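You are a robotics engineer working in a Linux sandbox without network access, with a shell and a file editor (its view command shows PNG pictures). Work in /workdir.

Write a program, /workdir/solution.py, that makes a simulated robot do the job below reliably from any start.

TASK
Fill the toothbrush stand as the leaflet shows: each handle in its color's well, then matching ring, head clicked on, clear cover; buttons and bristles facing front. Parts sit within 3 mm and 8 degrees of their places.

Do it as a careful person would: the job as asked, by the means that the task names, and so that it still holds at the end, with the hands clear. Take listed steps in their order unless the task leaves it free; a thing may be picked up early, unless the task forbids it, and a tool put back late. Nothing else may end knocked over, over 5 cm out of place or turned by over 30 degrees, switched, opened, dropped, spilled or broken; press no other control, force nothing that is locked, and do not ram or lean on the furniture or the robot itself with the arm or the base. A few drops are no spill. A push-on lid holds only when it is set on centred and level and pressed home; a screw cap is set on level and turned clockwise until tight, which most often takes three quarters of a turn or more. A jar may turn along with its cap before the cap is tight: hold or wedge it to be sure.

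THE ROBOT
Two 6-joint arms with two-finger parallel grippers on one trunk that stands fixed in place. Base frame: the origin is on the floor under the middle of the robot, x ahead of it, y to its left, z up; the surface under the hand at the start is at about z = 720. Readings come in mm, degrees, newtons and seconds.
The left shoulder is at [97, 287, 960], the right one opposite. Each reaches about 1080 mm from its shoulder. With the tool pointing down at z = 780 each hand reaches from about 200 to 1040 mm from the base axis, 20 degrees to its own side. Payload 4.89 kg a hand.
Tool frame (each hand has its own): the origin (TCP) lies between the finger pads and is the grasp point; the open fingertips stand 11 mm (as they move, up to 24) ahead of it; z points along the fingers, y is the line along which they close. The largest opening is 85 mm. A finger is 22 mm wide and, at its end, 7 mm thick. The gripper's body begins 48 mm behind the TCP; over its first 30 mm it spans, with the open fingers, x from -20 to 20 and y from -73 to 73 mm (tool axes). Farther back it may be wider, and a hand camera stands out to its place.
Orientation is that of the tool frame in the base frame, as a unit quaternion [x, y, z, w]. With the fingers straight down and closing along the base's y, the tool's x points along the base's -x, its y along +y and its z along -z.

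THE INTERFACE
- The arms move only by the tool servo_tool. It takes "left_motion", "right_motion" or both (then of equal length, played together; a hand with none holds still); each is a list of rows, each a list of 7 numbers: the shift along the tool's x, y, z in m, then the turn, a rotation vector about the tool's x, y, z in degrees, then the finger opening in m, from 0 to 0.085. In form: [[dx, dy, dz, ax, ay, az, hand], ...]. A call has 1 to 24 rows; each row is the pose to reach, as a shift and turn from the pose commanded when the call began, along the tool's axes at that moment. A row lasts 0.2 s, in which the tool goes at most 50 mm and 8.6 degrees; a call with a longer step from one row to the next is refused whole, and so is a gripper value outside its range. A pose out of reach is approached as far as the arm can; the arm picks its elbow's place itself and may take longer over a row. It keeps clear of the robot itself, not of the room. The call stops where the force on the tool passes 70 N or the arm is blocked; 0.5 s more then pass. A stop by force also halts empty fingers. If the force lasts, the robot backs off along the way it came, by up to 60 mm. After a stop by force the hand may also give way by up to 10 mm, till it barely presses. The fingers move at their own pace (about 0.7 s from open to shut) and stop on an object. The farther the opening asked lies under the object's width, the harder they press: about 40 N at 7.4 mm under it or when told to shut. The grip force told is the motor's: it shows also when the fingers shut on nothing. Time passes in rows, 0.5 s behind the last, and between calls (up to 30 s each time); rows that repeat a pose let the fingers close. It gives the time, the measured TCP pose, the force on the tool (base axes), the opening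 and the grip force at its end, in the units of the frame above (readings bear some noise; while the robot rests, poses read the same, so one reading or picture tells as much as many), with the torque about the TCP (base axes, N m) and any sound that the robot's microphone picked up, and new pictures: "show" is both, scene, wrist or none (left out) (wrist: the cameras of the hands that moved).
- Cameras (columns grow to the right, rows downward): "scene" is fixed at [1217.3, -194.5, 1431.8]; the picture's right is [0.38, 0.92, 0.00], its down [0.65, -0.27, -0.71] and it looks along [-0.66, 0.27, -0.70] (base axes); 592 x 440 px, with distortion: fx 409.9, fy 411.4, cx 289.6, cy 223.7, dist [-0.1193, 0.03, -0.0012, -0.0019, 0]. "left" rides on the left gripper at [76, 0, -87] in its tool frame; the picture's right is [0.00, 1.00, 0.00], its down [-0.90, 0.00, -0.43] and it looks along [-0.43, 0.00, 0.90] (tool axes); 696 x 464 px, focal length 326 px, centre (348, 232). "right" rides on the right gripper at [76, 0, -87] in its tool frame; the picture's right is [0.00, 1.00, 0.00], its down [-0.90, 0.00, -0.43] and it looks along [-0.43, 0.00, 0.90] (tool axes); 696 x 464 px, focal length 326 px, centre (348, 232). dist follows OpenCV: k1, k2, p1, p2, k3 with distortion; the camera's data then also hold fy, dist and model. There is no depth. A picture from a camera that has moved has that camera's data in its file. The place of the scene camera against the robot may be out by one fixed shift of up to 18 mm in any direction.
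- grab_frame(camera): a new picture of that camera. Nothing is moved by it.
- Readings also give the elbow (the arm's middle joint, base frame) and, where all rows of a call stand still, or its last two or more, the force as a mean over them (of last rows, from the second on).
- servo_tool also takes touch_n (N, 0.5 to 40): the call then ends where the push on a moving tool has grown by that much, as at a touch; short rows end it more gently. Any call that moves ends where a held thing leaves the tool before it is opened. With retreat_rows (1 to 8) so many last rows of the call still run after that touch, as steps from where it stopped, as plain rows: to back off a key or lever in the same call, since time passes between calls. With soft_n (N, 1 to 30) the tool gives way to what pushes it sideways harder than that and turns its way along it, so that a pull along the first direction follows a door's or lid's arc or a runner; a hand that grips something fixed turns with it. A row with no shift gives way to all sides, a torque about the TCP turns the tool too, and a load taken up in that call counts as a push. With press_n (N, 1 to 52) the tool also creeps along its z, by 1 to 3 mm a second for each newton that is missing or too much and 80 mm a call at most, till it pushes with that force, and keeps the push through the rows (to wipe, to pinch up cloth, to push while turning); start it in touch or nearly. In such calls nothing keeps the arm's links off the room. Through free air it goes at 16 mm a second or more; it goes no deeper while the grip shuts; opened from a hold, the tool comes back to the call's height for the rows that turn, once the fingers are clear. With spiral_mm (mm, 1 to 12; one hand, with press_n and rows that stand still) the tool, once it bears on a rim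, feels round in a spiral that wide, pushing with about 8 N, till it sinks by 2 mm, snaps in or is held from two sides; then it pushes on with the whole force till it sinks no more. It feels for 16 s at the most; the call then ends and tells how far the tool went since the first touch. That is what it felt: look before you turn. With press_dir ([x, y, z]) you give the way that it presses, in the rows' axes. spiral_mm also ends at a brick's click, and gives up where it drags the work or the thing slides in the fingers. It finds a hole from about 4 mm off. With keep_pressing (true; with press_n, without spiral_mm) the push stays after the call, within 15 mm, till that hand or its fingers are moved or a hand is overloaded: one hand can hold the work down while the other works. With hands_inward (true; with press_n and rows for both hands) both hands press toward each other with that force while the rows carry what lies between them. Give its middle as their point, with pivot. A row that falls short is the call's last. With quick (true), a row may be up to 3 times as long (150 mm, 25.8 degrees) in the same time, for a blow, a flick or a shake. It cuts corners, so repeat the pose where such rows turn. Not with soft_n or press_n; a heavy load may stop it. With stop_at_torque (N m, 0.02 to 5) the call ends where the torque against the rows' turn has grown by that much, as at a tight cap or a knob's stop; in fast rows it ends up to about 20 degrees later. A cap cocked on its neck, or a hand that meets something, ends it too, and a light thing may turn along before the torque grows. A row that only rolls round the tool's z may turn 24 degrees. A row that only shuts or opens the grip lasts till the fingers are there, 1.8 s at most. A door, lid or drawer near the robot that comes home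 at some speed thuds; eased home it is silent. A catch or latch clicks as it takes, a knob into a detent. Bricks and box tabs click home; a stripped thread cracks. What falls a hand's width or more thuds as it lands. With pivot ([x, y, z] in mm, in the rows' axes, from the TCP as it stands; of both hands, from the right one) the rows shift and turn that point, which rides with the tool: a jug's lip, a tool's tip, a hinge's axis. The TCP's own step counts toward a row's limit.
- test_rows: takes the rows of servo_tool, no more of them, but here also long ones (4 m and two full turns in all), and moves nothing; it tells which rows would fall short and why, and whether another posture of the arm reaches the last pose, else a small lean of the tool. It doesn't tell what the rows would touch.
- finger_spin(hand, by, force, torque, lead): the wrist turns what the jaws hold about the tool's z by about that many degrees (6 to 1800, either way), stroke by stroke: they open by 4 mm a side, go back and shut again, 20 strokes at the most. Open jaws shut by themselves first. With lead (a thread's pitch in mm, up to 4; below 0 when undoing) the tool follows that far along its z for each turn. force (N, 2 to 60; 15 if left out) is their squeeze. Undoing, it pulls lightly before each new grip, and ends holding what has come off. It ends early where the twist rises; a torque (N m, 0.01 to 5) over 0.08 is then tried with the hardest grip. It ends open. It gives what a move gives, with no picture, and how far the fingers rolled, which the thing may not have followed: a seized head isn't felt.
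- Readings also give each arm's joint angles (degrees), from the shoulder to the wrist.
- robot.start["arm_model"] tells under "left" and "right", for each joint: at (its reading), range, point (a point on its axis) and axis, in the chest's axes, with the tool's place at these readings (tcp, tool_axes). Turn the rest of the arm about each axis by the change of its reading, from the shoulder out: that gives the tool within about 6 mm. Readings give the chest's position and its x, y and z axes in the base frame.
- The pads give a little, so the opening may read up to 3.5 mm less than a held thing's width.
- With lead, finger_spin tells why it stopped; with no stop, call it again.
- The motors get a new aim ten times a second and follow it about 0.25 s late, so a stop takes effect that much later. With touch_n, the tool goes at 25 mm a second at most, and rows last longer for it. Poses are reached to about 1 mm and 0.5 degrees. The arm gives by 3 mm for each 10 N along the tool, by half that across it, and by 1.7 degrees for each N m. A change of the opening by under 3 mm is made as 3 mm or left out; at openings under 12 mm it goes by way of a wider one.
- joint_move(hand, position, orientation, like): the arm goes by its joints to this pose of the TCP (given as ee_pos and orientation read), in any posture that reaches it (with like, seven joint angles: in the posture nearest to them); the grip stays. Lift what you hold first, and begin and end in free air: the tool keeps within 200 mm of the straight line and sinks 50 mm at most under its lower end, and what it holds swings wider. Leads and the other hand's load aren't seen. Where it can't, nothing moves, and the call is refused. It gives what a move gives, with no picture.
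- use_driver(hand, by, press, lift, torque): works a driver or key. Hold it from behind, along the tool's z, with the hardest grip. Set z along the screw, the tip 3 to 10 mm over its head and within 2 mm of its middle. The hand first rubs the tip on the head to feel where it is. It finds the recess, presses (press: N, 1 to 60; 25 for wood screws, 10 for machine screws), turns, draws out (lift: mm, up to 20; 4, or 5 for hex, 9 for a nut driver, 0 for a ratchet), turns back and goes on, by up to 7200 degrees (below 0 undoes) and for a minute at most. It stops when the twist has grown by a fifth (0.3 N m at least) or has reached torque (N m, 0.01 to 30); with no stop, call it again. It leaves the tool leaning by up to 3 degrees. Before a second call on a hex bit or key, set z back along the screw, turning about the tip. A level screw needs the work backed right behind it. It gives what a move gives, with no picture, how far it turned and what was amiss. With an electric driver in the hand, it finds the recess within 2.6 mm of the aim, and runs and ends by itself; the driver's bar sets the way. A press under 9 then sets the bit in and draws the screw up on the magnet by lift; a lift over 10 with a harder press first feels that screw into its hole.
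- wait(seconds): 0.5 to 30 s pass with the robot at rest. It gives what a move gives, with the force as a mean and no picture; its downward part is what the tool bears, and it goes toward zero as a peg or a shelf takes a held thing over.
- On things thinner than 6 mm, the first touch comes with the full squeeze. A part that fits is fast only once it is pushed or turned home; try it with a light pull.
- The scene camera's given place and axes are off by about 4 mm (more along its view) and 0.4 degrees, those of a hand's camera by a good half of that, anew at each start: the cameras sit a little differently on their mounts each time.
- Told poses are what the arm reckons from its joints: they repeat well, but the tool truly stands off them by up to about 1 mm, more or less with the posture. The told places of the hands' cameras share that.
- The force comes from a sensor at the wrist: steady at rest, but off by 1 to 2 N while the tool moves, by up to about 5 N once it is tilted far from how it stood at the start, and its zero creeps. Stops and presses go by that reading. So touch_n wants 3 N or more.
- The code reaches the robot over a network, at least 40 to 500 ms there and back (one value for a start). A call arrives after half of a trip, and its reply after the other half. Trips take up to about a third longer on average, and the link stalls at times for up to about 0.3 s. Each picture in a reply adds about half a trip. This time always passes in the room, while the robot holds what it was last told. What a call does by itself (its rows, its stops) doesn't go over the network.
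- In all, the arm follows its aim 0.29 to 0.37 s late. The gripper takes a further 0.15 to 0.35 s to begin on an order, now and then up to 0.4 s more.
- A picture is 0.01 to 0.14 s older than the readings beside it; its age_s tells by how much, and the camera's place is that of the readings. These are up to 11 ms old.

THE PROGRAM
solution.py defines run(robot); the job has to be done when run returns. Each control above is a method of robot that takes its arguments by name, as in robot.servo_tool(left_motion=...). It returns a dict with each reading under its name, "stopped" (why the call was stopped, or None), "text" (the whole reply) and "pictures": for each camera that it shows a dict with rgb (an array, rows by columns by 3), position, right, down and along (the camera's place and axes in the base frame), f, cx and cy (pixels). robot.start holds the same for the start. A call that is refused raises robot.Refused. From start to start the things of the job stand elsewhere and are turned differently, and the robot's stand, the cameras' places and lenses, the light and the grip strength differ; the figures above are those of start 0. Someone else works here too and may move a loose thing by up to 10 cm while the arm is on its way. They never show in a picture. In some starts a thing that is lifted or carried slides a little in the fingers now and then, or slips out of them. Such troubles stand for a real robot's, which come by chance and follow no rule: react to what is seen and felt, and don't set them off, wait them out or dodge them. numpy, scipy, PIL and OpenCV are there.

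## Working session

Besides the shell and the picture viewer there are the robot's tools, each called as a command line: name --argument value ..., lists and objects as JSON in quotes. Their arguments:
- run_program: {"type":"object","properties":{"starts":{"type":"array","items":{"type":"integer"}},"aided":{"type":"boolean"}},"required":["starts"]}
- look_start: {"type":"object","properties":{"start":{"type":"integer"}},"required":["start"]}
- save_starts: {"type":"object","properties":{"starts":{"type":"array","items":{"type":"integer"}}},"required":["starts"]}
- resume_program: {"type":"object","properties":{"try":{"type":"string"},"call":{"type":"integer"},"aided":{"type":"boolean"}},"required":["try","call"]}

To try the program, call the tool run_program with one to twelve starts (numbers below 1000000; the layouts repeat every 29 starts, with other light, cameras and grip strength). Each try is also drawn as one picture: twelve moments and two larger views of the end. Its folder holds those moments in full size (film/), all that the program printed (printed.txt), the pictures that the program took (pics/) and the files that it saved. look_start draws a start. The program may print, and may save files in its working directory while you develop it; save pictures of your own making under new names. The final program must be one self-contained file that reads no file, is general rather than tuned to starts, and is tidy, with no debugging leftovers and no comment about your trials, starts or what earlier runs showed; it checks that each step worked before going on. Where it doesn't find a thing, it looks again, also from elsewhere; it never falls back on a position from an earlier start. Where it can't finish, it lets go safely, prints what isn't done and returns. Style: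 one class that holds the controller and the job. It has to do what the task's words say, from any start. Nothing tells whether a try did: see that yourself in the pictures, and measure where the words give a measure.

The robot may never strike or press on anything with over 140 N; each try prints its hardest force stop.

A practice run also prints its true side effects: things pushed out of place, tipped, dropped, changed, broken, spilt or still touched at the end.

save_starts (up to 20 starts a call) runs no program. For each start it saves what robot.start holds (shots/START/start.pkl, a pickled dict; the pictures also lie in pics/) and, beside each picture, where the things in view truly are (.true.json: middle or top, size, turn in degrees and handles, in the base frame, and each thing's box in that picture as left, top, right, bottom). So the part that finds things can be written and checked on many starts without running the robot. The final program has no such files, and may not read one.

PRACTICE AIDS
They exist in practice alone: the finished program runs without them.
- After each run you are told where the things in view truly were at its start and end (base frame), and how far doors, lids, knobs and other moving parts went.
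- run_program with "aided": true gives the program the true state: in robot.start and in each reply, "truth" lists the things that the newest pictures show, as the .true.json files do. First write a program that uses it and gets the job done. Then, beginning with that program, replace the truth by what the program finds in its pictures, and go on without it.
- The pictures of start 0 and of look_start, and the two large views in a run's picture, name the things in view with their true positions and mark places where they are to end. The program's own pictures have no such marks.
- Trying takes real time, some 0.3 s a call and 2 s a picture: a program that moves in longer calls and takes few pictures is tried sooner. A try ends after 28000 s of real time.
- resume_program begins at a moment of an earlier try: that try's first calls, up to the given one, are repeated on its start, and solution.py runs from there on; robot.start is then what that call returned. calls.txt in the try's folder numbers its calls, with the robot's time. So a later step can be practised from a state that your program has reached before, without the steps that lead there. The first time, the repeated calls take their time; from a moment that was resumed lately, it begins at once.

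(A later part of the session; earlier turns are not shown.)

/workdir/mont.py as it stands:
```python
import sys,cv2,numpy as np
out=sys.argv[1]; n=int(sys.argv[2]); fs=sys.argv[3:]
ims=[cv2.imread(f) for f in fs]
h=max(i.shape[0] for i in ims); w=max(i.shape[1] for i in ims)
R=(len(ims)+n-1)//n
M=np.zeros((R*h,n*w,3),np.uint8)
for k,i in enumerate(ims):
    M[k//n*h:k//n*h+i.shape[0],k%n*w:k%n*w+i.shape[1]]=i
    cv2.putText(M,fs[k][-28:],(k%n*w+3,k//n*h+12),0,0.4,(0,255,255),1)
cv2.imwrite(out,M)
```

View /tmp/m.png

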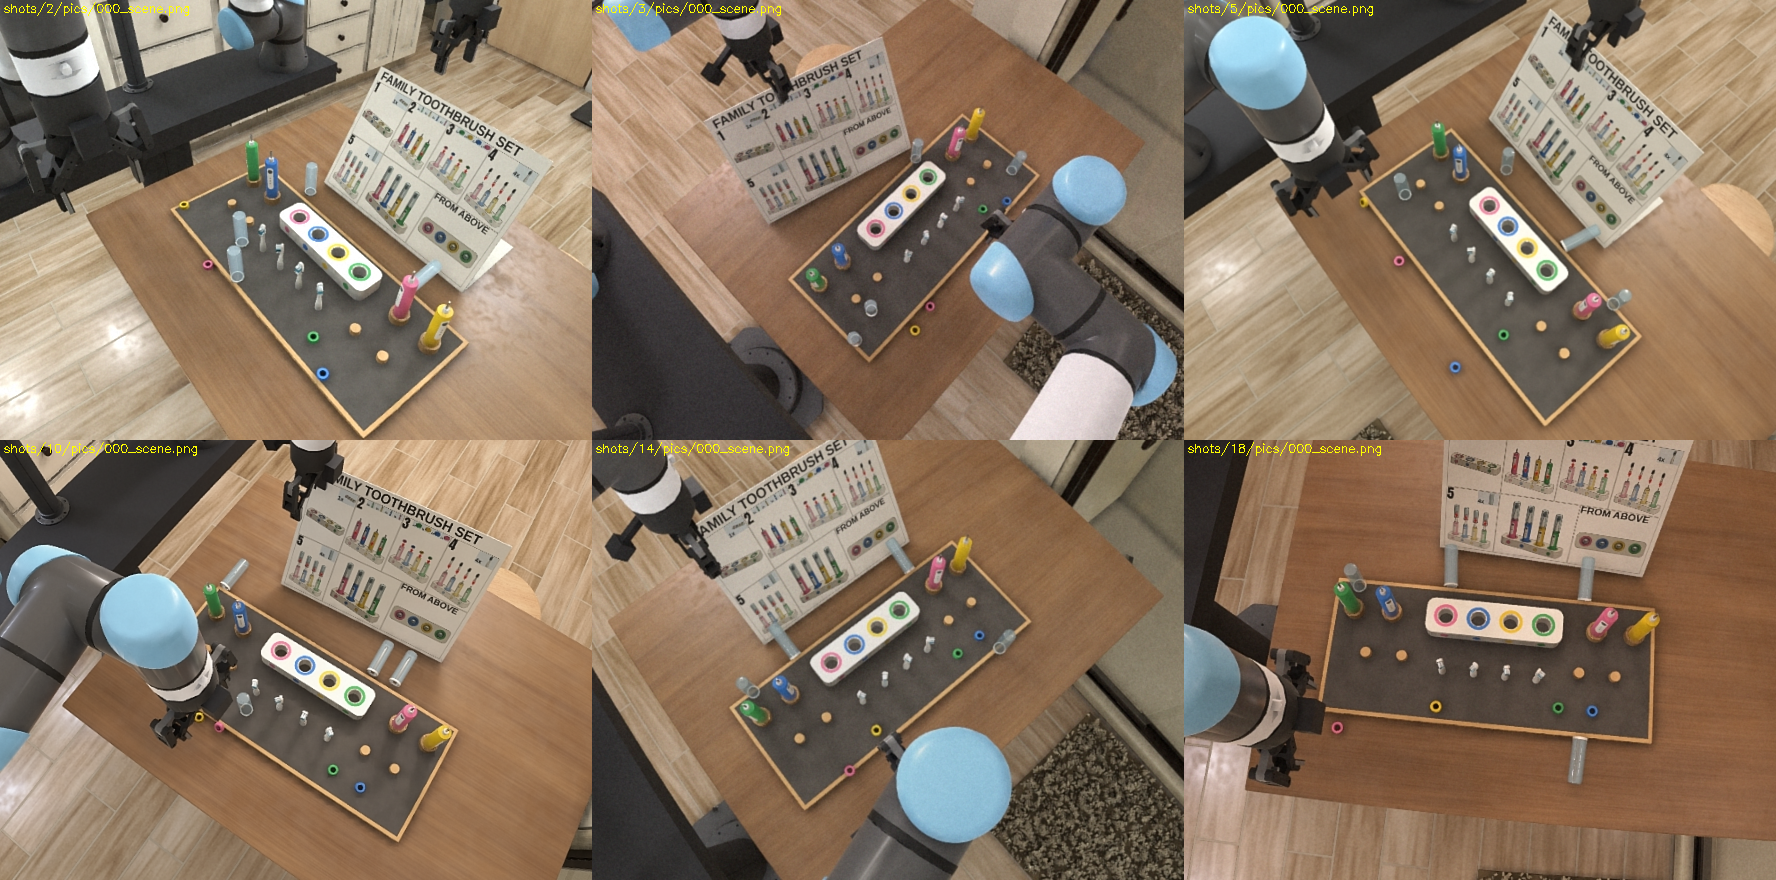

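```bash
mkdir -p /workdir/dev; cd /workdir; cat > dev/base.py <<'E'
import numpy as np, cv2, pickle, math
from scipy.spatial.transform import Rotation as Rot
CAM_P=np.array([76.,0,-87]); CAM_AL=np.array([-0.43,0,0.903])
def Rz(a): return Rot.from_euler('z',a,degrees=True).as_matrix()
def Ry(a): return Rot.from_euler('y',a,degrees=True).as_matrix()
def Rx(a): return Rot.from_euler('x',a,degrees=True).as_matrix()
DOWN=np.diag([-1.,1,-1])
class B:
    def __init__(s,robot):
        s.r=robot; s.st=dict(robot.start); s.op={h:s.st[h+'_grip_width'] for h in('left','right')}
    def pose(s,h):
        return np.array(s.st[h+'_ee_pos'],float),Rot.from_quat(s.st[h+'_orientation']).as_matrix()
    def go(s,h,p,R=None,op=None,step=45,ast=8,show=None,hold=0,**kw):
        p=np.array(p,float)
        if op is not None: s.op[h]=op
        while True:
            p0,R0=s.pose(h)
            if R is None: R=R0
            d=R0.T@(p-p0); rv=Rot.from_matrix(R0.T@R).as_rotvec(degrees=True)
            n=max(1,int(np.ceil(max(np.linalg.norm(d)/step,np.linalg.norm(rv)/ast))))
            m=min(n,24-hold)
            rows=[[*(d*k/n/1000),*(rv*k/n),min(s.op[h],85)/1000] for k in range(1,m+1)]
            if m==n: rows+=[rows[-1]]*hold
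            a={h+'_motion':[[float(x) for x in r] for r in rows]}
            if show and m==n: a['show']=show
            res=s.r.servo_tool(**a,**kw); s.st.update(res)
            if res['stopped']: print('STOP',res['stopped']); return res
            if m==n: return res
    def look(s,h,target,dist,yaw,pitch):
        # yaw: heading of the view; pitch: tool tilt from down toward the heading
        R=Rz(yaw)@Ry(-pitch)@DOWN
        p=np.array(target)-R@CAM_AL*dist-R@CAM_P
        res=s.go(h,p,R,show='wrist'); print('look',p.round(),s.pose(h)[0],res[h+'_joint angles']); return res
E
cat dev/base.py > solution.py; cat >> solution.py <<'E'
def run(robot):
    b=B(robot)
    print(robot.start.get('truth'))
    b.go('left',[500,560,1100],DOWN)
    b.go('right',[600,-100,1050],Rz(90)@DOWN)
    r=b.look('right',[680,310,860],330,90,35)
    print(r['text']); print(r.keys()); print(r.get('truth'))
    b.look('right',[600,320,900],200,90,35)
    b.look('right',[760,320,900],200,90,35)
    b.look('right',[760,290,810],200,90,25)
    b.look('right',[600,290,810],200,90,25)
    b.look('right',[680,118,750],230,90,0)
    b.look('right',[680,13,780],170,90,30)
    b.go('right',[680,-100,950])
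    b.look('right',[450,118,810],200,90,35)
    b.look('right',[450,118,850],170,90,0)
    b.go('right',[450,-50,950])
    b.look('right',[418,-52,736],150,90,0)
    b.go('right',[450,-50,950])
    b.go('right',[900,-50,950])
    b.look('right',[982,-15,780],180,90,20)
    b.look('right',[900,118,810],200,90,35)
    b.go('right',[700,-150,1000])
E
```

```text
(no output)
```

run_program --starts '[0]' --aided true

```text
start 0: the program ran to its end; ended at 34 s after 19 calls; force stops 0; side effects: none; picture: runs/004_start0/film.png
truly, at the start (base frame, mm): pink sonic handle middle [880.0, 118.0, 803.0], turned -30.0 degrees; pink name ring middle [418.0, -52.0, 736.0], turned -86.0 degrees; brush cover middle [435.0, 213.0, 763.0], turned 174.0 degrees; blue sonic handle middle [480.0, 118.0, 803.0], turned 40.0 degrees; blue name ring middle [836.0, -139.0, 724.0], turned 175.0 degrees; brush cover middle [359.0, 198.0, 763.0], turned 30.0 degrees; yellow sonic handle middle [955.0, 118.0, 803.0], turned 60.0 degrees; yellow name ring middle [342.0, 115.0, 724.0], turned -77.0 degrees; brush cover middle [838.0, 169.0, 775.0], turned 101.0 degrees; green sonic handle middle [405.0, 118.0, 803.0], turned -55.0 degrees; green name ring middle [815.0, -37.0, 736.0], turned 0.0 degrees; brush cover middle [982.0, -15.0, 775.0], turned 59.0 degrees; sonic brush head middle [590.0, 13.0, 768.0], turned 25.0 degrees; sonic brush head middle [650.0, 13.0, 768.0], turned -40.0 degrees; sonic brush head middle [710.0, 12.0, 768.0], turned 10.0 degrees; sonic brush head middle [770.0, 13.0, 768.0], turned 55.0 degrees
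truly, at the end (base frame, mm): pink sonic handle middle [880.0, 118.0, 803.0], turned -30.0 degrees; pink name ring middle [418.0, -52.0, 736.0], turned -86.0 degrees; brush cover middle [435.0, 213.0, 763.0], turned 174.0 degrees; blue sonic handle middle [480.0, 118.0, 803.0], turned 40.0 degrees; blue name ring middle [836.0, -139.0, 724.0], turned 175.0 degrees; brush cover middle [359.0, 198.0, 763.0], turned 30.0 degrees; yellow sonic handle middle [955.0, 118.0, 803.0], turned 60.0 degrees; yellow name ring middle [342.0, 115.0, 724.0], turned -77.0 degrees; brush cover middle [838.0, 169.0, 775.0], turned 101.0 degrees; green sonic handle middle [405.0, 118.0, 803.0], turned -55.0 degrees; green name ring middle [815.0, -37.0, 736.0], turned 0.0 degrees; brush cover middle [982.0, -15.0, 775.0], turned 59.0 degrees; sonic brush head middle [590.0, 13.0, 768.0], turned 25.0 degrees; sonic brush head middle [650.0, 13.0, 768.0], turned -40.0 degrees; sonic brush head middle [710.0, 12.0, 768.0], turned 10.0 degrees; sonic brush head middle [770.0, 13.0, 768.0], turned 55.0 degrees
re': [359.0, 198.0, 763.0], 'size': [27.0, 26.0, 86.0], 'yaw': 30.0, 'tilt': 0, 'foot_top_z': [720.0, 806.0]}, {'name': 'yellow sonic handle', 'centre': [955.0, 118.0, 803.0], 'size': [27.0, 27.0, 141.0], 'yaw': 60.0, 'tilt': 0, 'foot_top_z': [732.0, 873.0]}, {'name': 'yellow name ring', 'centre': [342.0, 115.0, 724.0], 'size': [21.0, 20.0, 8.0], 'yaw': -77.0, 'tilt': 0, 'foot_top_z': [720.0, 728.0]}, {'name': 'brush cover', 'centre': [838.0, 169.0, 775.0], 'size': [27.0, 26.0, 86.0], 'yaw': 101.0, 'tilt': 0, 'foot_top_z': [732.0, 818.0]}, {'name': 'green sonic handle', 'centre': [405.0, 118.0, 803.0], 'size': [27.0, 27.0, 141.0], 'yaw': -55.0, 'tilt': 0, 'foot_top_z': [732.0, 873.0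]}, {'name': 'green name ring', 'centre': [815.0, -37.0, 736.0], 'size': [21.0, 20.0, 8.0], 'yaw': 0.0, 'tilt': 0, 'foot_top_z': [732.0, 740.0]}, {'name': 'brush cover', 'centre': [982.0, -15.0, 775.0], 'size': [27.0, 26.0, 86.0], 'yaw': 59.0, 'tilt': 0, 'foot_top_z': [732.0, 818.0]}, {'name': 'sonic brush head', 'centre': [590.0, 13.0, 768.0], 'size': [14.0, 14.0, 72.0], 'yaw': 25.0, 'tilt': 0, 'foot_top_z': [732.0, 804.0]}, {'name': 'sonic brush head', 'centre': [650.0, 13.0, 768.0], 'size': [14.0, 14.0, 72.0], 'yaw': -40.0, 'tilt': 0, 'foot_top_z': [732.0, 804.0]}, {'name': 'sonic brush head', 'centre': [710.0, 12.0, 768.0], 'size': [14.0, 14.0, 72.0], 'yaw': 10.0, 'tilt': 0, 'foot_top_z': [732.0, 804.0]}, {'name': 'sonic brush head', 'centre': [770.0, 13.0, 768.0], 'size': [14.0, 14.0, 72.0], 'yaw': 55.0, 'tilt': 0, 'foot_top_z': [732.0, 804.0]}]
look [600. 258. 971.] [601.2 258.9 970.9] [34.8, 43.4, 0.0, 67.2, 132.7, 61.7, -49.7]
look [760. 258. 971.] [758.9 257.6 971.5] [28.8, 65.2, 0.0, 24.9, 108.7, 59.5, -56.3]
look [760. 241. 891.] [761.  240.8 890.2] [30.0, 69.5, 0.0, 23.7, 106.2, 68.5, -57.5]
look [600. 241. 891.] [599.7 241.9 890.6] [36.2, 47.4, 0.0, 67.3, 130.2, 70.2, -51.0]
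look [680.  95. 871.] [680.4  94.4 870.5] [30.1, 49.5, 0.0, 58.8, 108.1, 90.0, -59.7]
look [680. -18. 839.] [680.  -17.1 839.8] [13.2, 39.2, 0.0, 91.0, 137.8, 61.0, -74.8]
look [450.  56. 881.] [448.9  55.  881.8] [25.8, 21.3, 0.0, 119.6, 157.5, 59.0, -60.0]
look [450. 121. 917.] [451.6 120.6 917. ] [42.4, 28.5, 0.0, 88.0, 116.5, 89.7, -47.4]
look [418. -40. 784.] [417.5 -41.7 784.4] [31.7, 24.6, 0.0, 120.1, 144.5, 89.9, -58.2]
look [982. -42. 851.] [880.8 -49.9 940.7] [15.3, 73.6, 0.0, 1.3, 75.7, 88.5, -74.5]
look [900.  56. 881.] [899.4  55.7 881.2] [13.4, 72.0, 0.0, 22.1, 103.5, 56.5, -73.8]
```

```bash
cd /workdir; ls runs/004_start0 runs/004_start0/pics; cat runs/004_start0/calls.txt | cut -c1-200; cut -c1-400 runs/004_start0/printed.txt | head -50
```

```text
runs/004_start0:
calls.txt
film
film.png
pics
printed.txt
solution.py

runs/004_start0/pics:
000_left.json
000_left.png
000_right.json
000_right.png
000_scene.json
000_scene.png
003_right.json
003_right.png
005_right.json
005_right.png
006_right.json
006_right.png
007_right.json
007_right.png
008_right.json
008_right.png
010_right.json
010_right.png
011_right.json
011_right.png
013_right.json
013_right.png
015_right.json
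015_right.png
017_right.json
017_right.png
021_right.json
021_right.png
022_right.json
022_right.png
1 1.7 s servo_tool
2 4.8 s servo_tool
3 6.7 s servo_tool
4 8.3 s servo_tool
5 9.8 s servo_tool
6 10.9 s servo_tool
7 12.4 s servo_tool
8 14.0 s servo_tool
9 15.6 s servo_tool
10 17.1 s servo_tool
11 19.2 s servo_tool
12 21.0 s servo_tool
13 22.5 s servo_tool
14 24.1 s servo_tool
15 25.6 s servo_tool
16 28.8 s servo_tool
17 29.6 s servo_tool
18 31.3 s servo_tool
19 33.5 s servo_tool
[{'name': 'pink sonic handle', 'centre': [880.0, 118.0, 803.0], 'size': [27.0, 27.0, 141.0], 'yaw': -30.0, 'tilt': 0, 'foot_top_z': [732.0, 873.0]}, {'name': 'pink name ring', 'centre': [418.0, -52.0, 736.0], 'size': [21.0, 20.0, 8.0], 'yaw': -86.0, 'tilt': 0, 'foot_top_z': [732.0, 740.0]}, {'name': 'brush cover', 'centre': [435.0, 213.0, 763.0], 'size': [27.0, 26.0, 86.0], 'yaw': 174.0, 'tilt': 0
look [680. 135. 995.] [678.  135.5 996.3] [23.6, 38.6, 0.0, 69.8, 124.0, 58.3, -62.1]
t: 6.7
left_ee_pos: [500.0, 559.8, 1099.8]
left_orientation: [0.001, 1.0, 0.0, 0.0]
left_contact_force: [0.1, -0.2, 0.1]
left_ft_torque: [0.03, -0.01, 0.01]
left_grip_width: 85.1
left_finger_force: 0.1
left_joint angles: [-34.5, -6.5, 0.0, 102.4, 95.9, 90.0, -34.6]
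left_elbow: [23.9, 387.1, 1381.9]
right_ee_pos: [678.0, 135.5, 996.3]
right_orientation: [0.675, -0.674, -0.212, -0.212]
right_contact_force: [-0.6, -1.9, 1.0]
right_ft_torque: [0.19, 0.0, -0.05]
right_grip_width: 85.1
right_finger_force: 0.1
right_joint angles: [23.6, 38.6, 0.0, 69.8, 124.0, 58.3, -62.1]
right_elbow: [300.1, -307.1, 1292.1]
right joints allow a turn about the tool's z of: [230.0, -110.0]
chest position: [0.0, 0.2, 960.0]
chest axes: [[1.0, 0.0001, -0.0001], [-0.0001, 1.0, -0.0001], [0.0001, 0.0001, 1.0]]
dict_keys(['stopped', 'text', 't', 'left_ee_pos', 'left_orientation', 'left_contact_force', 'left_ft_torque', 'left_grip_width', 'left_finger_force', 'left_joint angles', 'left_elbow', 'right_ee_pos', 'right_orientation', 'right_contact_force', 'right_ft_torque', 'right_grip_width', 'right_finger_force', 'right_joint angles', 'right_elbow', "right joints allow a turn about the tool's z of", 'chest
[{'name': 'pink sonic handle', 'centre': [880.0, 118.0, 803.0], 'size': [27.0, 27.0, 141.0], 'yaw': -30.0, 'tilt': 0, 'foot_top_z': [732.0, 873.0]}, {'name': 'pink name ring', 'centre': [418.0, -52.0, 736.0], 'size': [21.0, 20.0, 8.0], 'yaw': -86.0, 'tilt': 0, 'foot_top_z': [732.0, 740.0]}, {'name': 'brush cover', 'centre': [435.0, 213.0, 763.0], 'size': [27.0, 26.0, 86.0], 'yaw': 174.0, 'tilt': 0
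look [600. 258. 971.] [601.2 258.9 970.9] [34.8, 43.4, 0.0, 67.2, 132.7, 61.7, -49.7]
look [760. 258. 971.] [758.9 257.6 971.5] [28.8, 65.2, 0.0, 24.9, 108.7, 59.5, -56.3]
look [760. 241. 891.] [761.  240.8 890.2] [30.0, 69.5, 0.0, 23.7, 106.2, 68.5, -57.5]
look [600. 241. 891.] [599.7 241.9 890.6] [36.2, 47.4, 0.0, 67.3, 130.2, 70.2, -51.0]
look [680.  95. 871.] [680.4  94.4 870.5] [30.1, 49.5, 0.0, 58.8, 108.1, 90.0, -59.7]
look [680. -18. 839.] [680.  -17.1 839.8] [13.2, 39.2, 0.0, 91.0, 137.8, 61.0, -74.8]
look [450.  56. 881.] [448.9  55.  881.8] [25.8, 21.3, 0.0, 119.6, 157.5, 59.0, -60.0]
look [450. 121. 917.] [451.6 120.6 917. ] [42.4, 28.5, 0.0, 88.0, 116.5, 89.7, -47.4]
look [418. -40. 784.] [417.5 -41.7 784.4] [31.7, 24.6, 0.0, 120.1, 144.5, 89.9, -58.2]
look [982. -42. 851.] [880.8 -49.9 940.7] [15.3, 73.6, 0.0, 1.3, 75.7, 88.5, -74.5]
look [900.  56. 881.] [899.4  55.7 881.2] [13.4, 72.0, 0.0, 22.1, 103.5, 56.5, -73.8]
```

```bash
cd /workdir; p=runs/004_start0/pics; python3 mont.py /tmp/m.png 2 $p/00{3,5,7,8}_right.png;  python3 mont.py /tmp/m2.png 2 $p/0{10,11,13,15,17,22}_right.png
```

```text
(no output)
```

View /tmp/m.png

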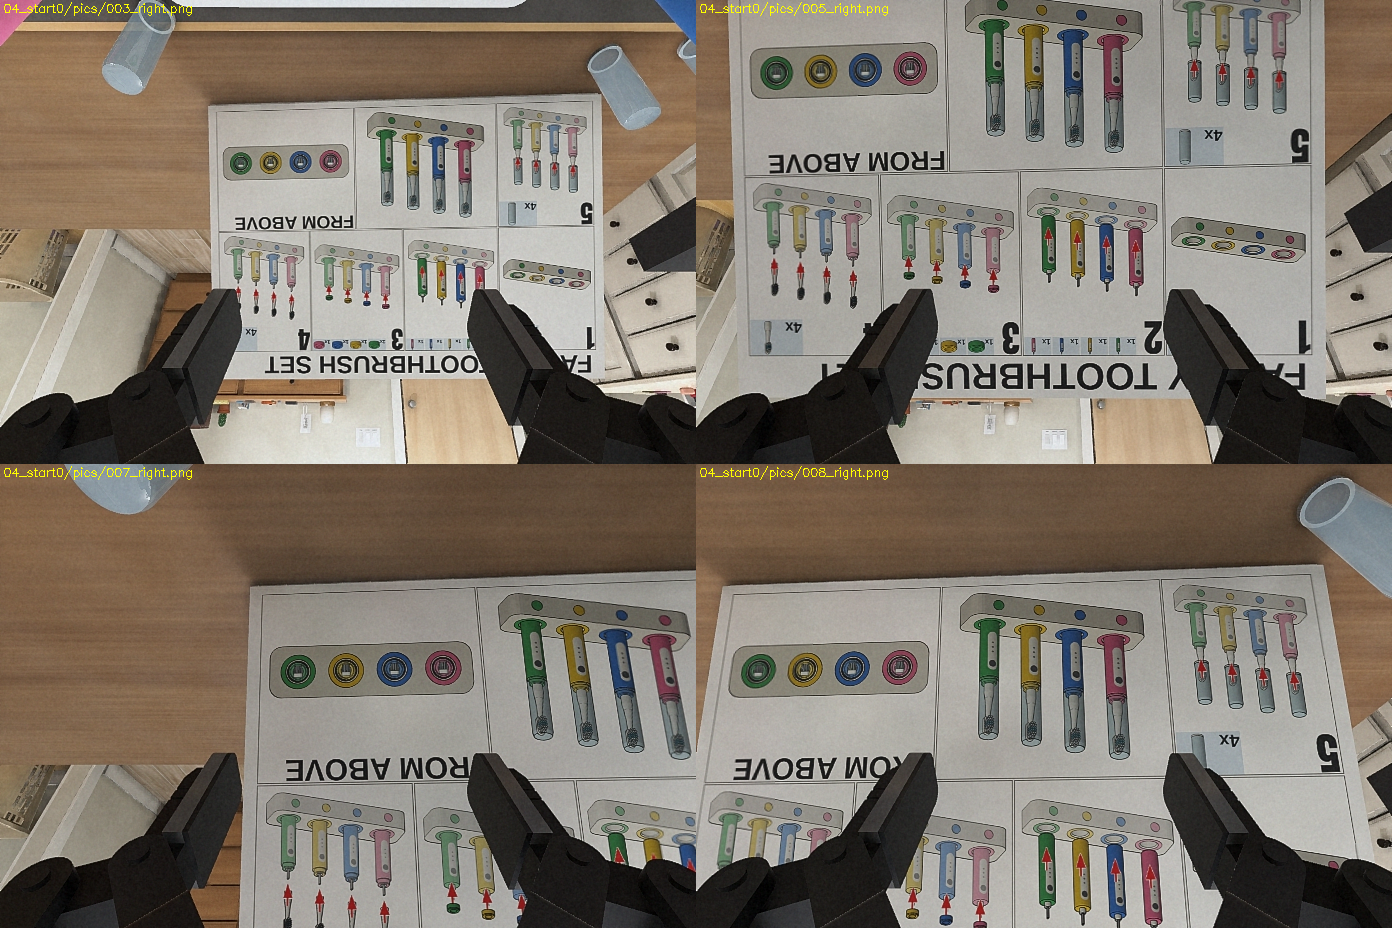

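View /tmp/m2.png

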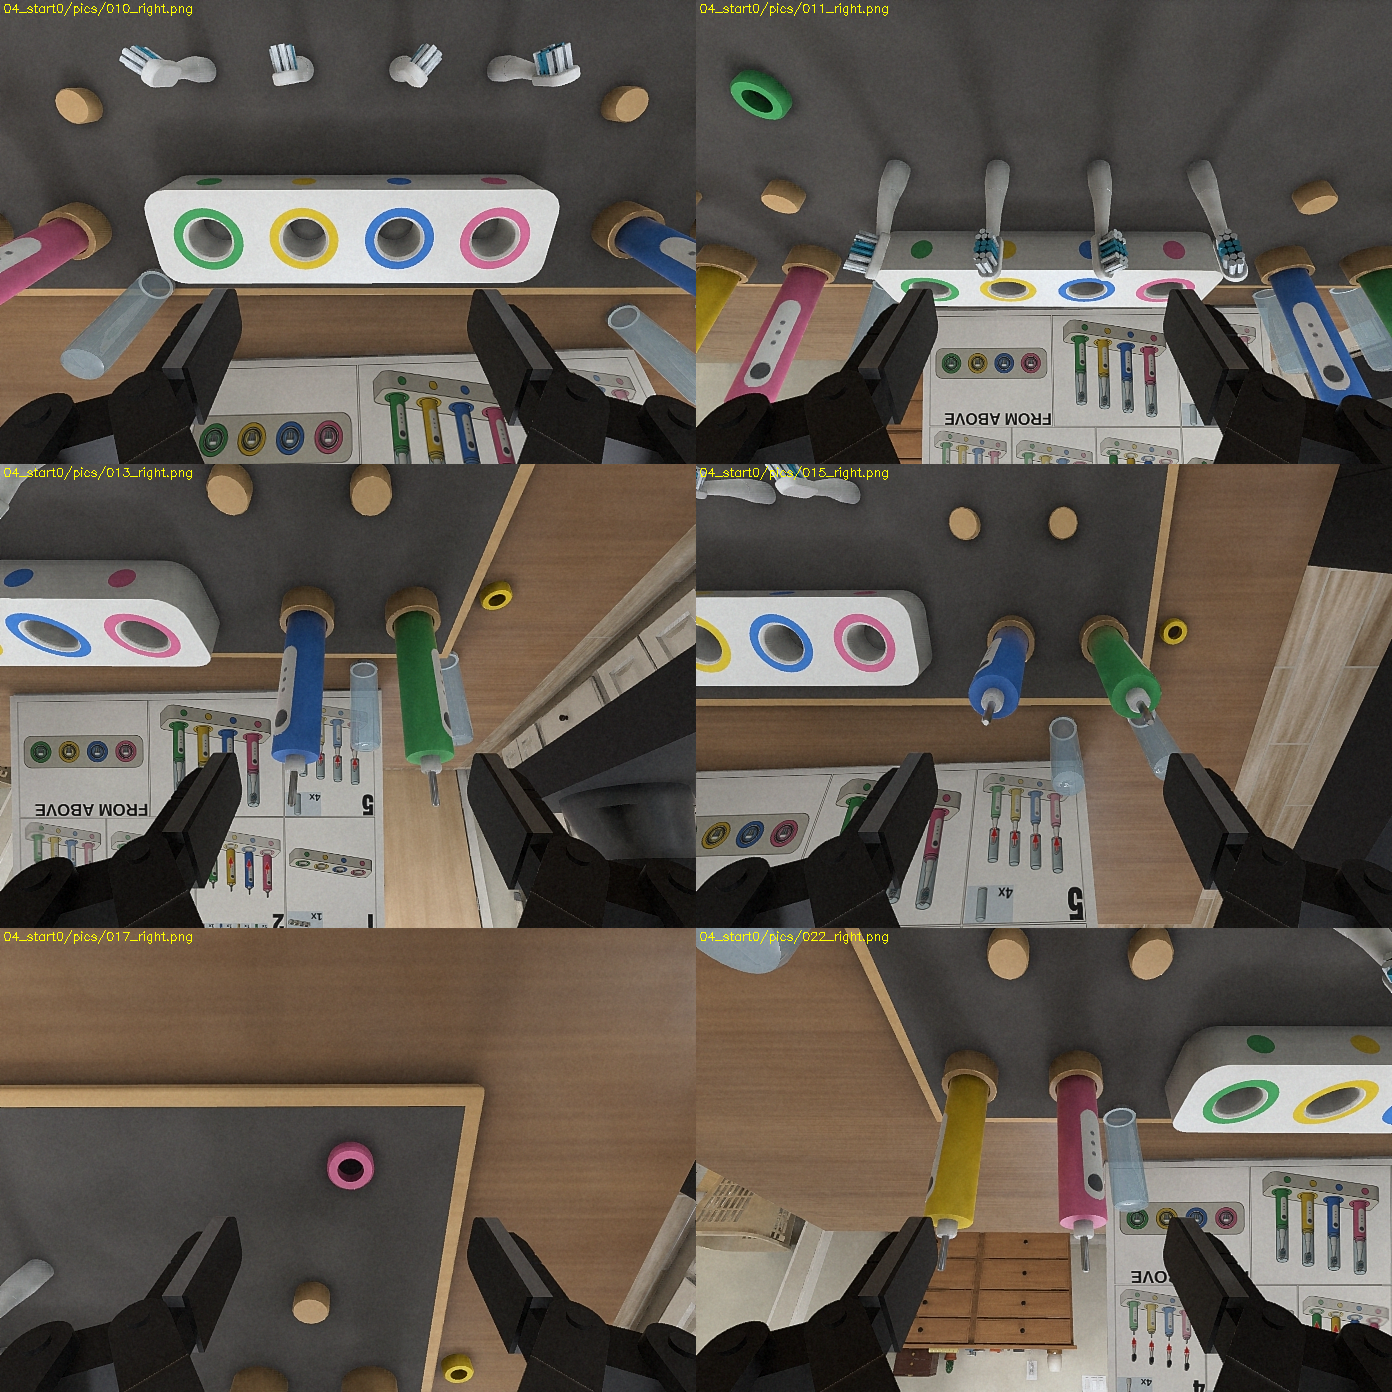

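```bash
cd /workdir; cat > crop.py <<'E'
import sys,cv2,numpy as np
# crop.py out scale file:x0,y0,x1,y1[:r] ...
out=sys.argv[1]; sc=float(sys.argv[2]); ims=[]
for a in sys.argv[3:]:
    p=a.split(':'); im=cv2.imread(p[0]); x0,y0,x1,y1=map(int,p[1].split(','))
    c=cv2.resize(im[y0:y1,x0:x1],None,fx=sc,fy=sc,interpolation=cv2.INTER_CUBIC)
    if len(p)>2: c=c[::-1,::-1]
    ims.append(c)
h=max(i.shape[0] for i in ims)
cv2.imwrite(out,np.hstack([np.pad(i,((0,h-i.shape[0]),(0,4),(0,0))) for i in ims]))
E
p=runs/004_start0/pics; python3 crop.py /tmp/c.png 4 $p/008_right.png:250,110,640,310:r;  python3 crop.py /tmp/c2.png 4 $p/022_right.png:210,110,470,360:r $p/013_right.png:260,220,470,360:r
```

```text
(no output)
```

View /tmp/c.png

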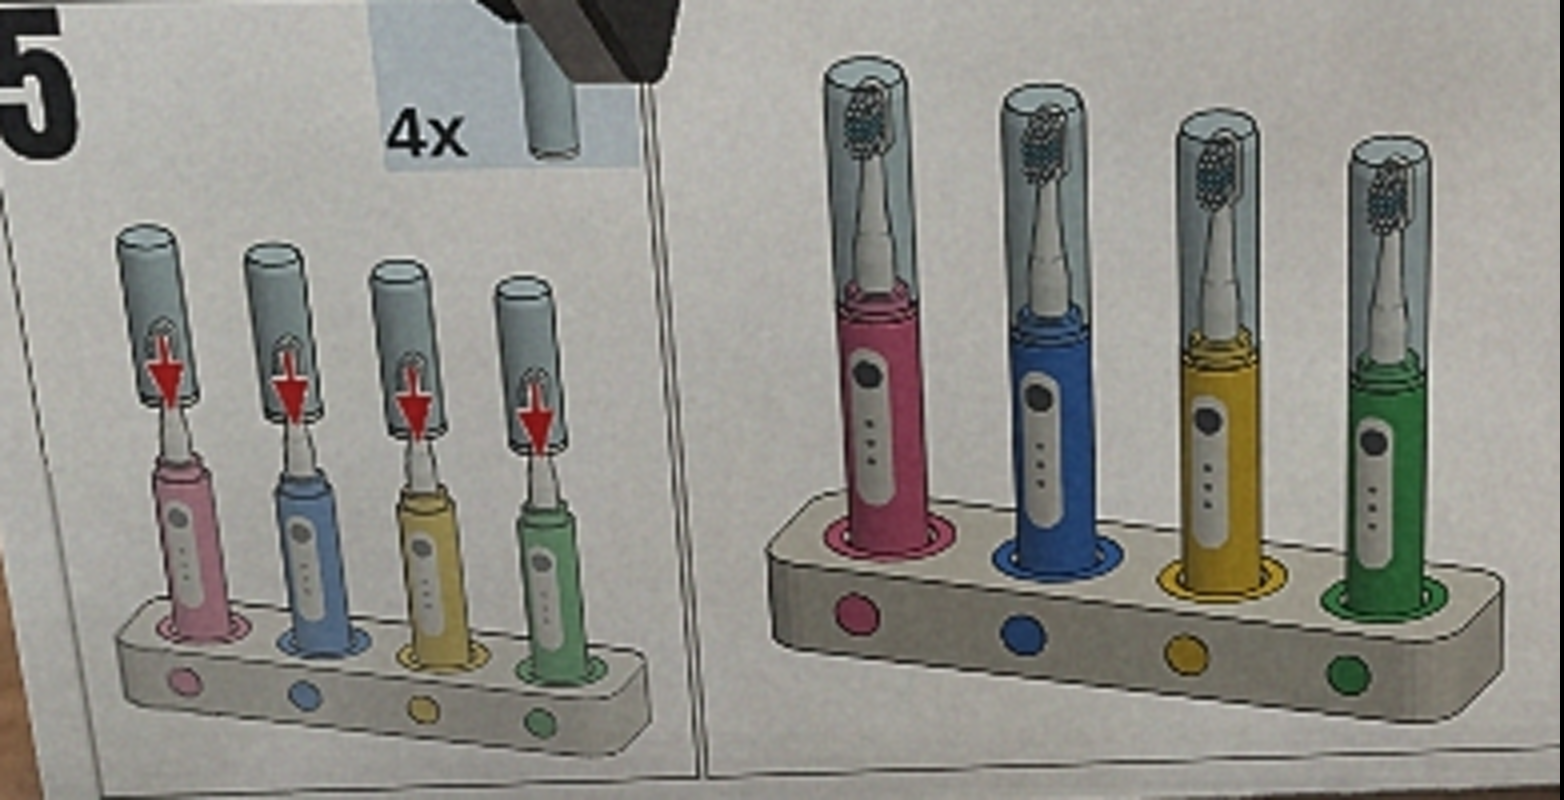

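View /tmp/c2.png

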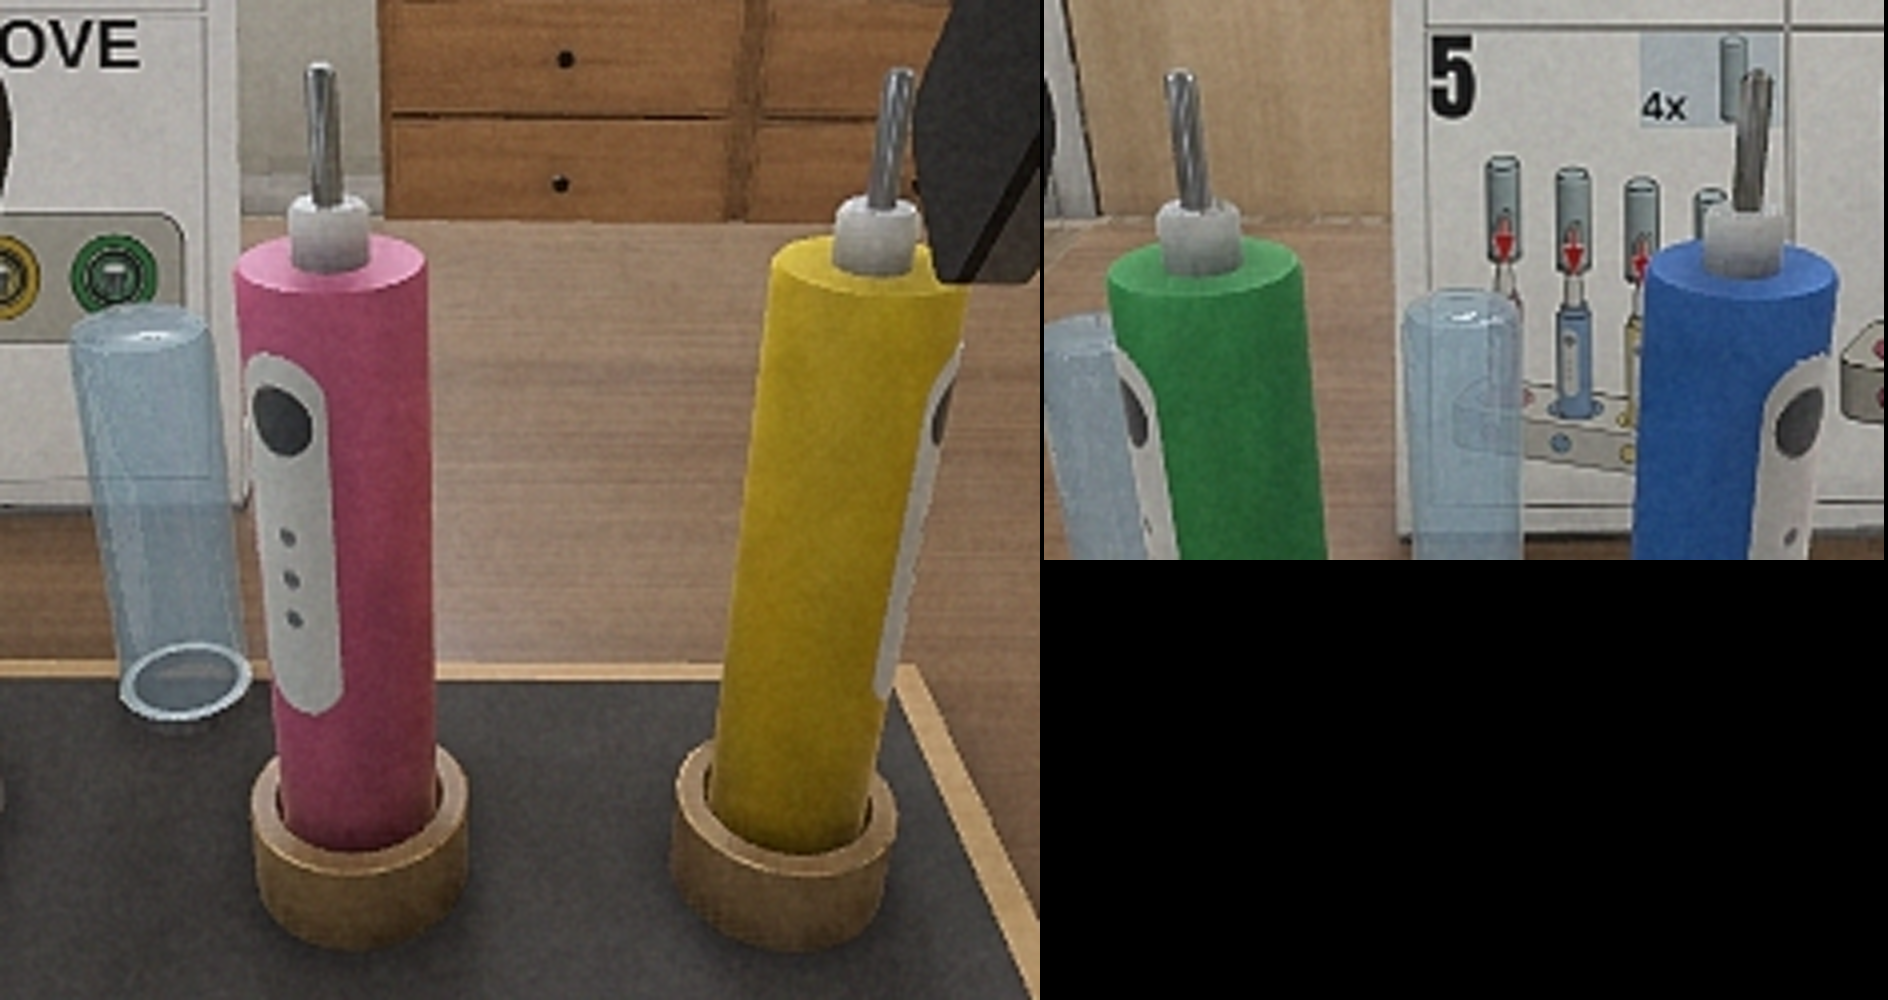

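```bash
cd /workdir; cat > dev/geo.py <<'E'
import json,cv2,numpy as np
def load(f):
    c=json.load(open(f.replace('.png','.json'))); c={k:(np.array(v) if isinstance(v,list) else v) for k,v in c.items()}
    c['rgb']=cv2.imread(f)[...,::-1].copy(); return c
def proj(c,P):
    P=np.asarray(P,float)-c['position']; z=P@c['along']; x=P@c['right']/z; y=P@c['down']/z
    if 'dist' in c:
        k1,k2,p1,p2,k3=c['dist']; r=x*x+y*y; s=1+k1*r+k2*r*r
        x,y=x*s+2*p1*x*y+p2*(r+2*x*x),y*s+p1*(r+2*y*y)+2*p2*x*y
    return np.stack([c['cx']+c['f']*x,c['cy']+c.get('fy',c['f'])*y],-1)
def ray(c,uv):
    uv=np.asarray(uv,float)
    x=(uv[...,0]-c['cx'])/c['f']; y=(uv[...,1]-c['cy'])/c.get('fy',c['f'])
    if 'dist' in c:
        xy=cv2.undistortPoints(np.stack([x,y],-1).reshape(-1,1,2),np.eye(3),np.array(c['dist'],float)).reshape(uv.shape); x,y=xy[...,0],xy[...,1]
    d=c['along']+x[...,None]*c['right']+y[...,None]*c['down']; return d/np.linalg.norm(d,axis=-1,keepdims=True)
def onz(c,uv,z):
    d=ray(c,uv); return c['position']+d*((z-c['position'][2])/d[...,2])[...,None]
def tri(obs):
    A=0;b=0
    for c,uv in obs:
        d=ray(c,uv); M=np.eye(3)-np.outer(d,d); A=A+M; b=b+M@c['position']
    p=np.linalg.solve(A,b); return p.round(1),[ (proj(c,p)-uv).round(1).tolist() for c,uv in obs]
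def ortho(c,z,x0,x1,y0,y1,s):
    X,Y=np.meshgrid(np.arange(x0,x1,1/s),np.arange(y1,y0,-1/s))
    uv=proj(c,np.stack([X,Y,0*X+z],-1)).astype(np.float32)
    return cv2.remap(c['rgb'],uv[...,0],uv[...,1],cv2.INTER_CUBIC)
E
cat > /tmp/a.py <<'E'
import sys; sys.path.insert(0,'/workdir/dev')
from geo import *
L=lambda n:load(f'runs/004_start0/pics/{n:03d}_right.png')
c3,c5,c7,c8,c10,c11,c13,c15,c17,c22=[L(n) for n in (3,5,7,8,10,11,13,15,17,22)]
print('pink well',tri([(c10,(495,237)),(c13,(143,173)),(c15,(169,179))]))
print('blue well',tri([(c10,(399.5,238)),(c13,(48,171.5)),(c15,(85.5,179))]))
print('green well',tri([(c10,(208.5,239)),(c22,(544,173)),]))
print('pink dot',tri([(c10,(494,180.5)),(c13,(122,114)),(c11,(479,249))]))
print('leaf foot R',tri([(c3,(208,106)),(c7,(250,123)),(c8,(27,123))]))
print('leaf foot L',tri([(c3,(601,94)),(c8,(627,101))]))
print('leaf top R',tri([(c3,(215,378)),(c5,(50,398))]))
print('leaf top L',tri([(c3,(603,378)),(c5,(628,398))]))
print('peg',tri([(c13,(371,31)),(c15,(367,59)),(c17,(311,380))]))
print('peg',tri([(c13,(229,31)),(c15,(268,59)),(c10,(628,104))]))
print('tray corner',onz(c17,(484,159),732),onz(c17,(466,178),732),onz(c17,(0,156),732),onz(c17,(0,178),732))
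print(onz(c15,(0,235),732),onz(c15,(0,241),732),onz(c22,(246,191),732))
print('tip',tri([(c13,(435,339)),(c15,(453,256))]),tri([(c13,(292,340)),(c15,(290,258))]))
s=load('shots/18/pics/000_scene.png')
o=ortho(s,732,250,1150,-320,330,1.5)
for x in range(300,1150,100): cv2.line(o,(int((x-250)*1.5),0),(int((x-250)*1.5),2000),(255,255,0),1); cv2.putText(o,str(x),(int((x-250)*1.5),15),0,.5,(255,255,0))
for y in range(-300,330,100): cv2.line(o,(0,int((330-y)*1.5)),(2000,int((330-y)*1.5)),(255,255,0),1); cv2.putText(o,str(y),(0,int((330-y)*1.5)),0,.5,(255,255,0))
cv2.imwrite('/tmp/o.png',o[...,::-1])
E
python3 /tmp/a.py
```

```text
pink well (array([584.1, 114.2, 769. ]), [[0.1, 0.6], [1.1, -0.4], [-1.1, -0.5]])
blue well (array([646.4, 114. , 768.7]), [[-0.1, -0.4], [2.2, 0.3], [-1.5, -0.4]])
green well (array([769.9, 113.4, 769.3]), [[0.5, -0.9], [-0.6, 0.9]])
pink dot (array([584. ,  80.4, 752.2]), [[0.5, -0.7], [0.7, 0.2], [-0.8, 0.4]])
leaf foot R (array([831.3, 267.7, 727.5]), [[0.0, 0.3], [-0.1, 0.1], [0.0, -0.5]])
leaf foot L (array([406.8, 254.2, 725. ]), [[0.2, 0.1], [-0.3, -0.1]])
leaf top R (array([827.6, 425.9, 987.3]), [[-0.0, 1.0], [0.2, -1.6]])
leaf top L (array([407.5, 400.5, 989.1]), [[0.2, -0.2], [-0.2, 0.2]])
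peg (array([437.2,  35.3, 744.7]), [[0.3, 0.1], [-0.7, -0.1], [0.6, 0.0]])
peg (array([507. ,  35.2, 744.7]), [[0.8, -0.7], [-0.9, 0.2], [0.4, 0.3]])
tray corner [357.66833015 -83.89818784 732.        ] [364.18843115 -75.49432953 732.        ] [565.52393198 -86.17626067 732.        ] [569.96769487 -76.52998494 732.        ]
[773.58088349 178.024057   732.        ] [776.48862251 184.26951134 732.        ] [992.18095538 182.74640968 732.        ]
tip (array([402.8, 120.4, 875.1]), [[-0.1, -0.0], [0.1, 0.0]]) (array([477.5, 120.7, 875.6]), [[0.3, -0.0], [-0.3, -0.0]])
```

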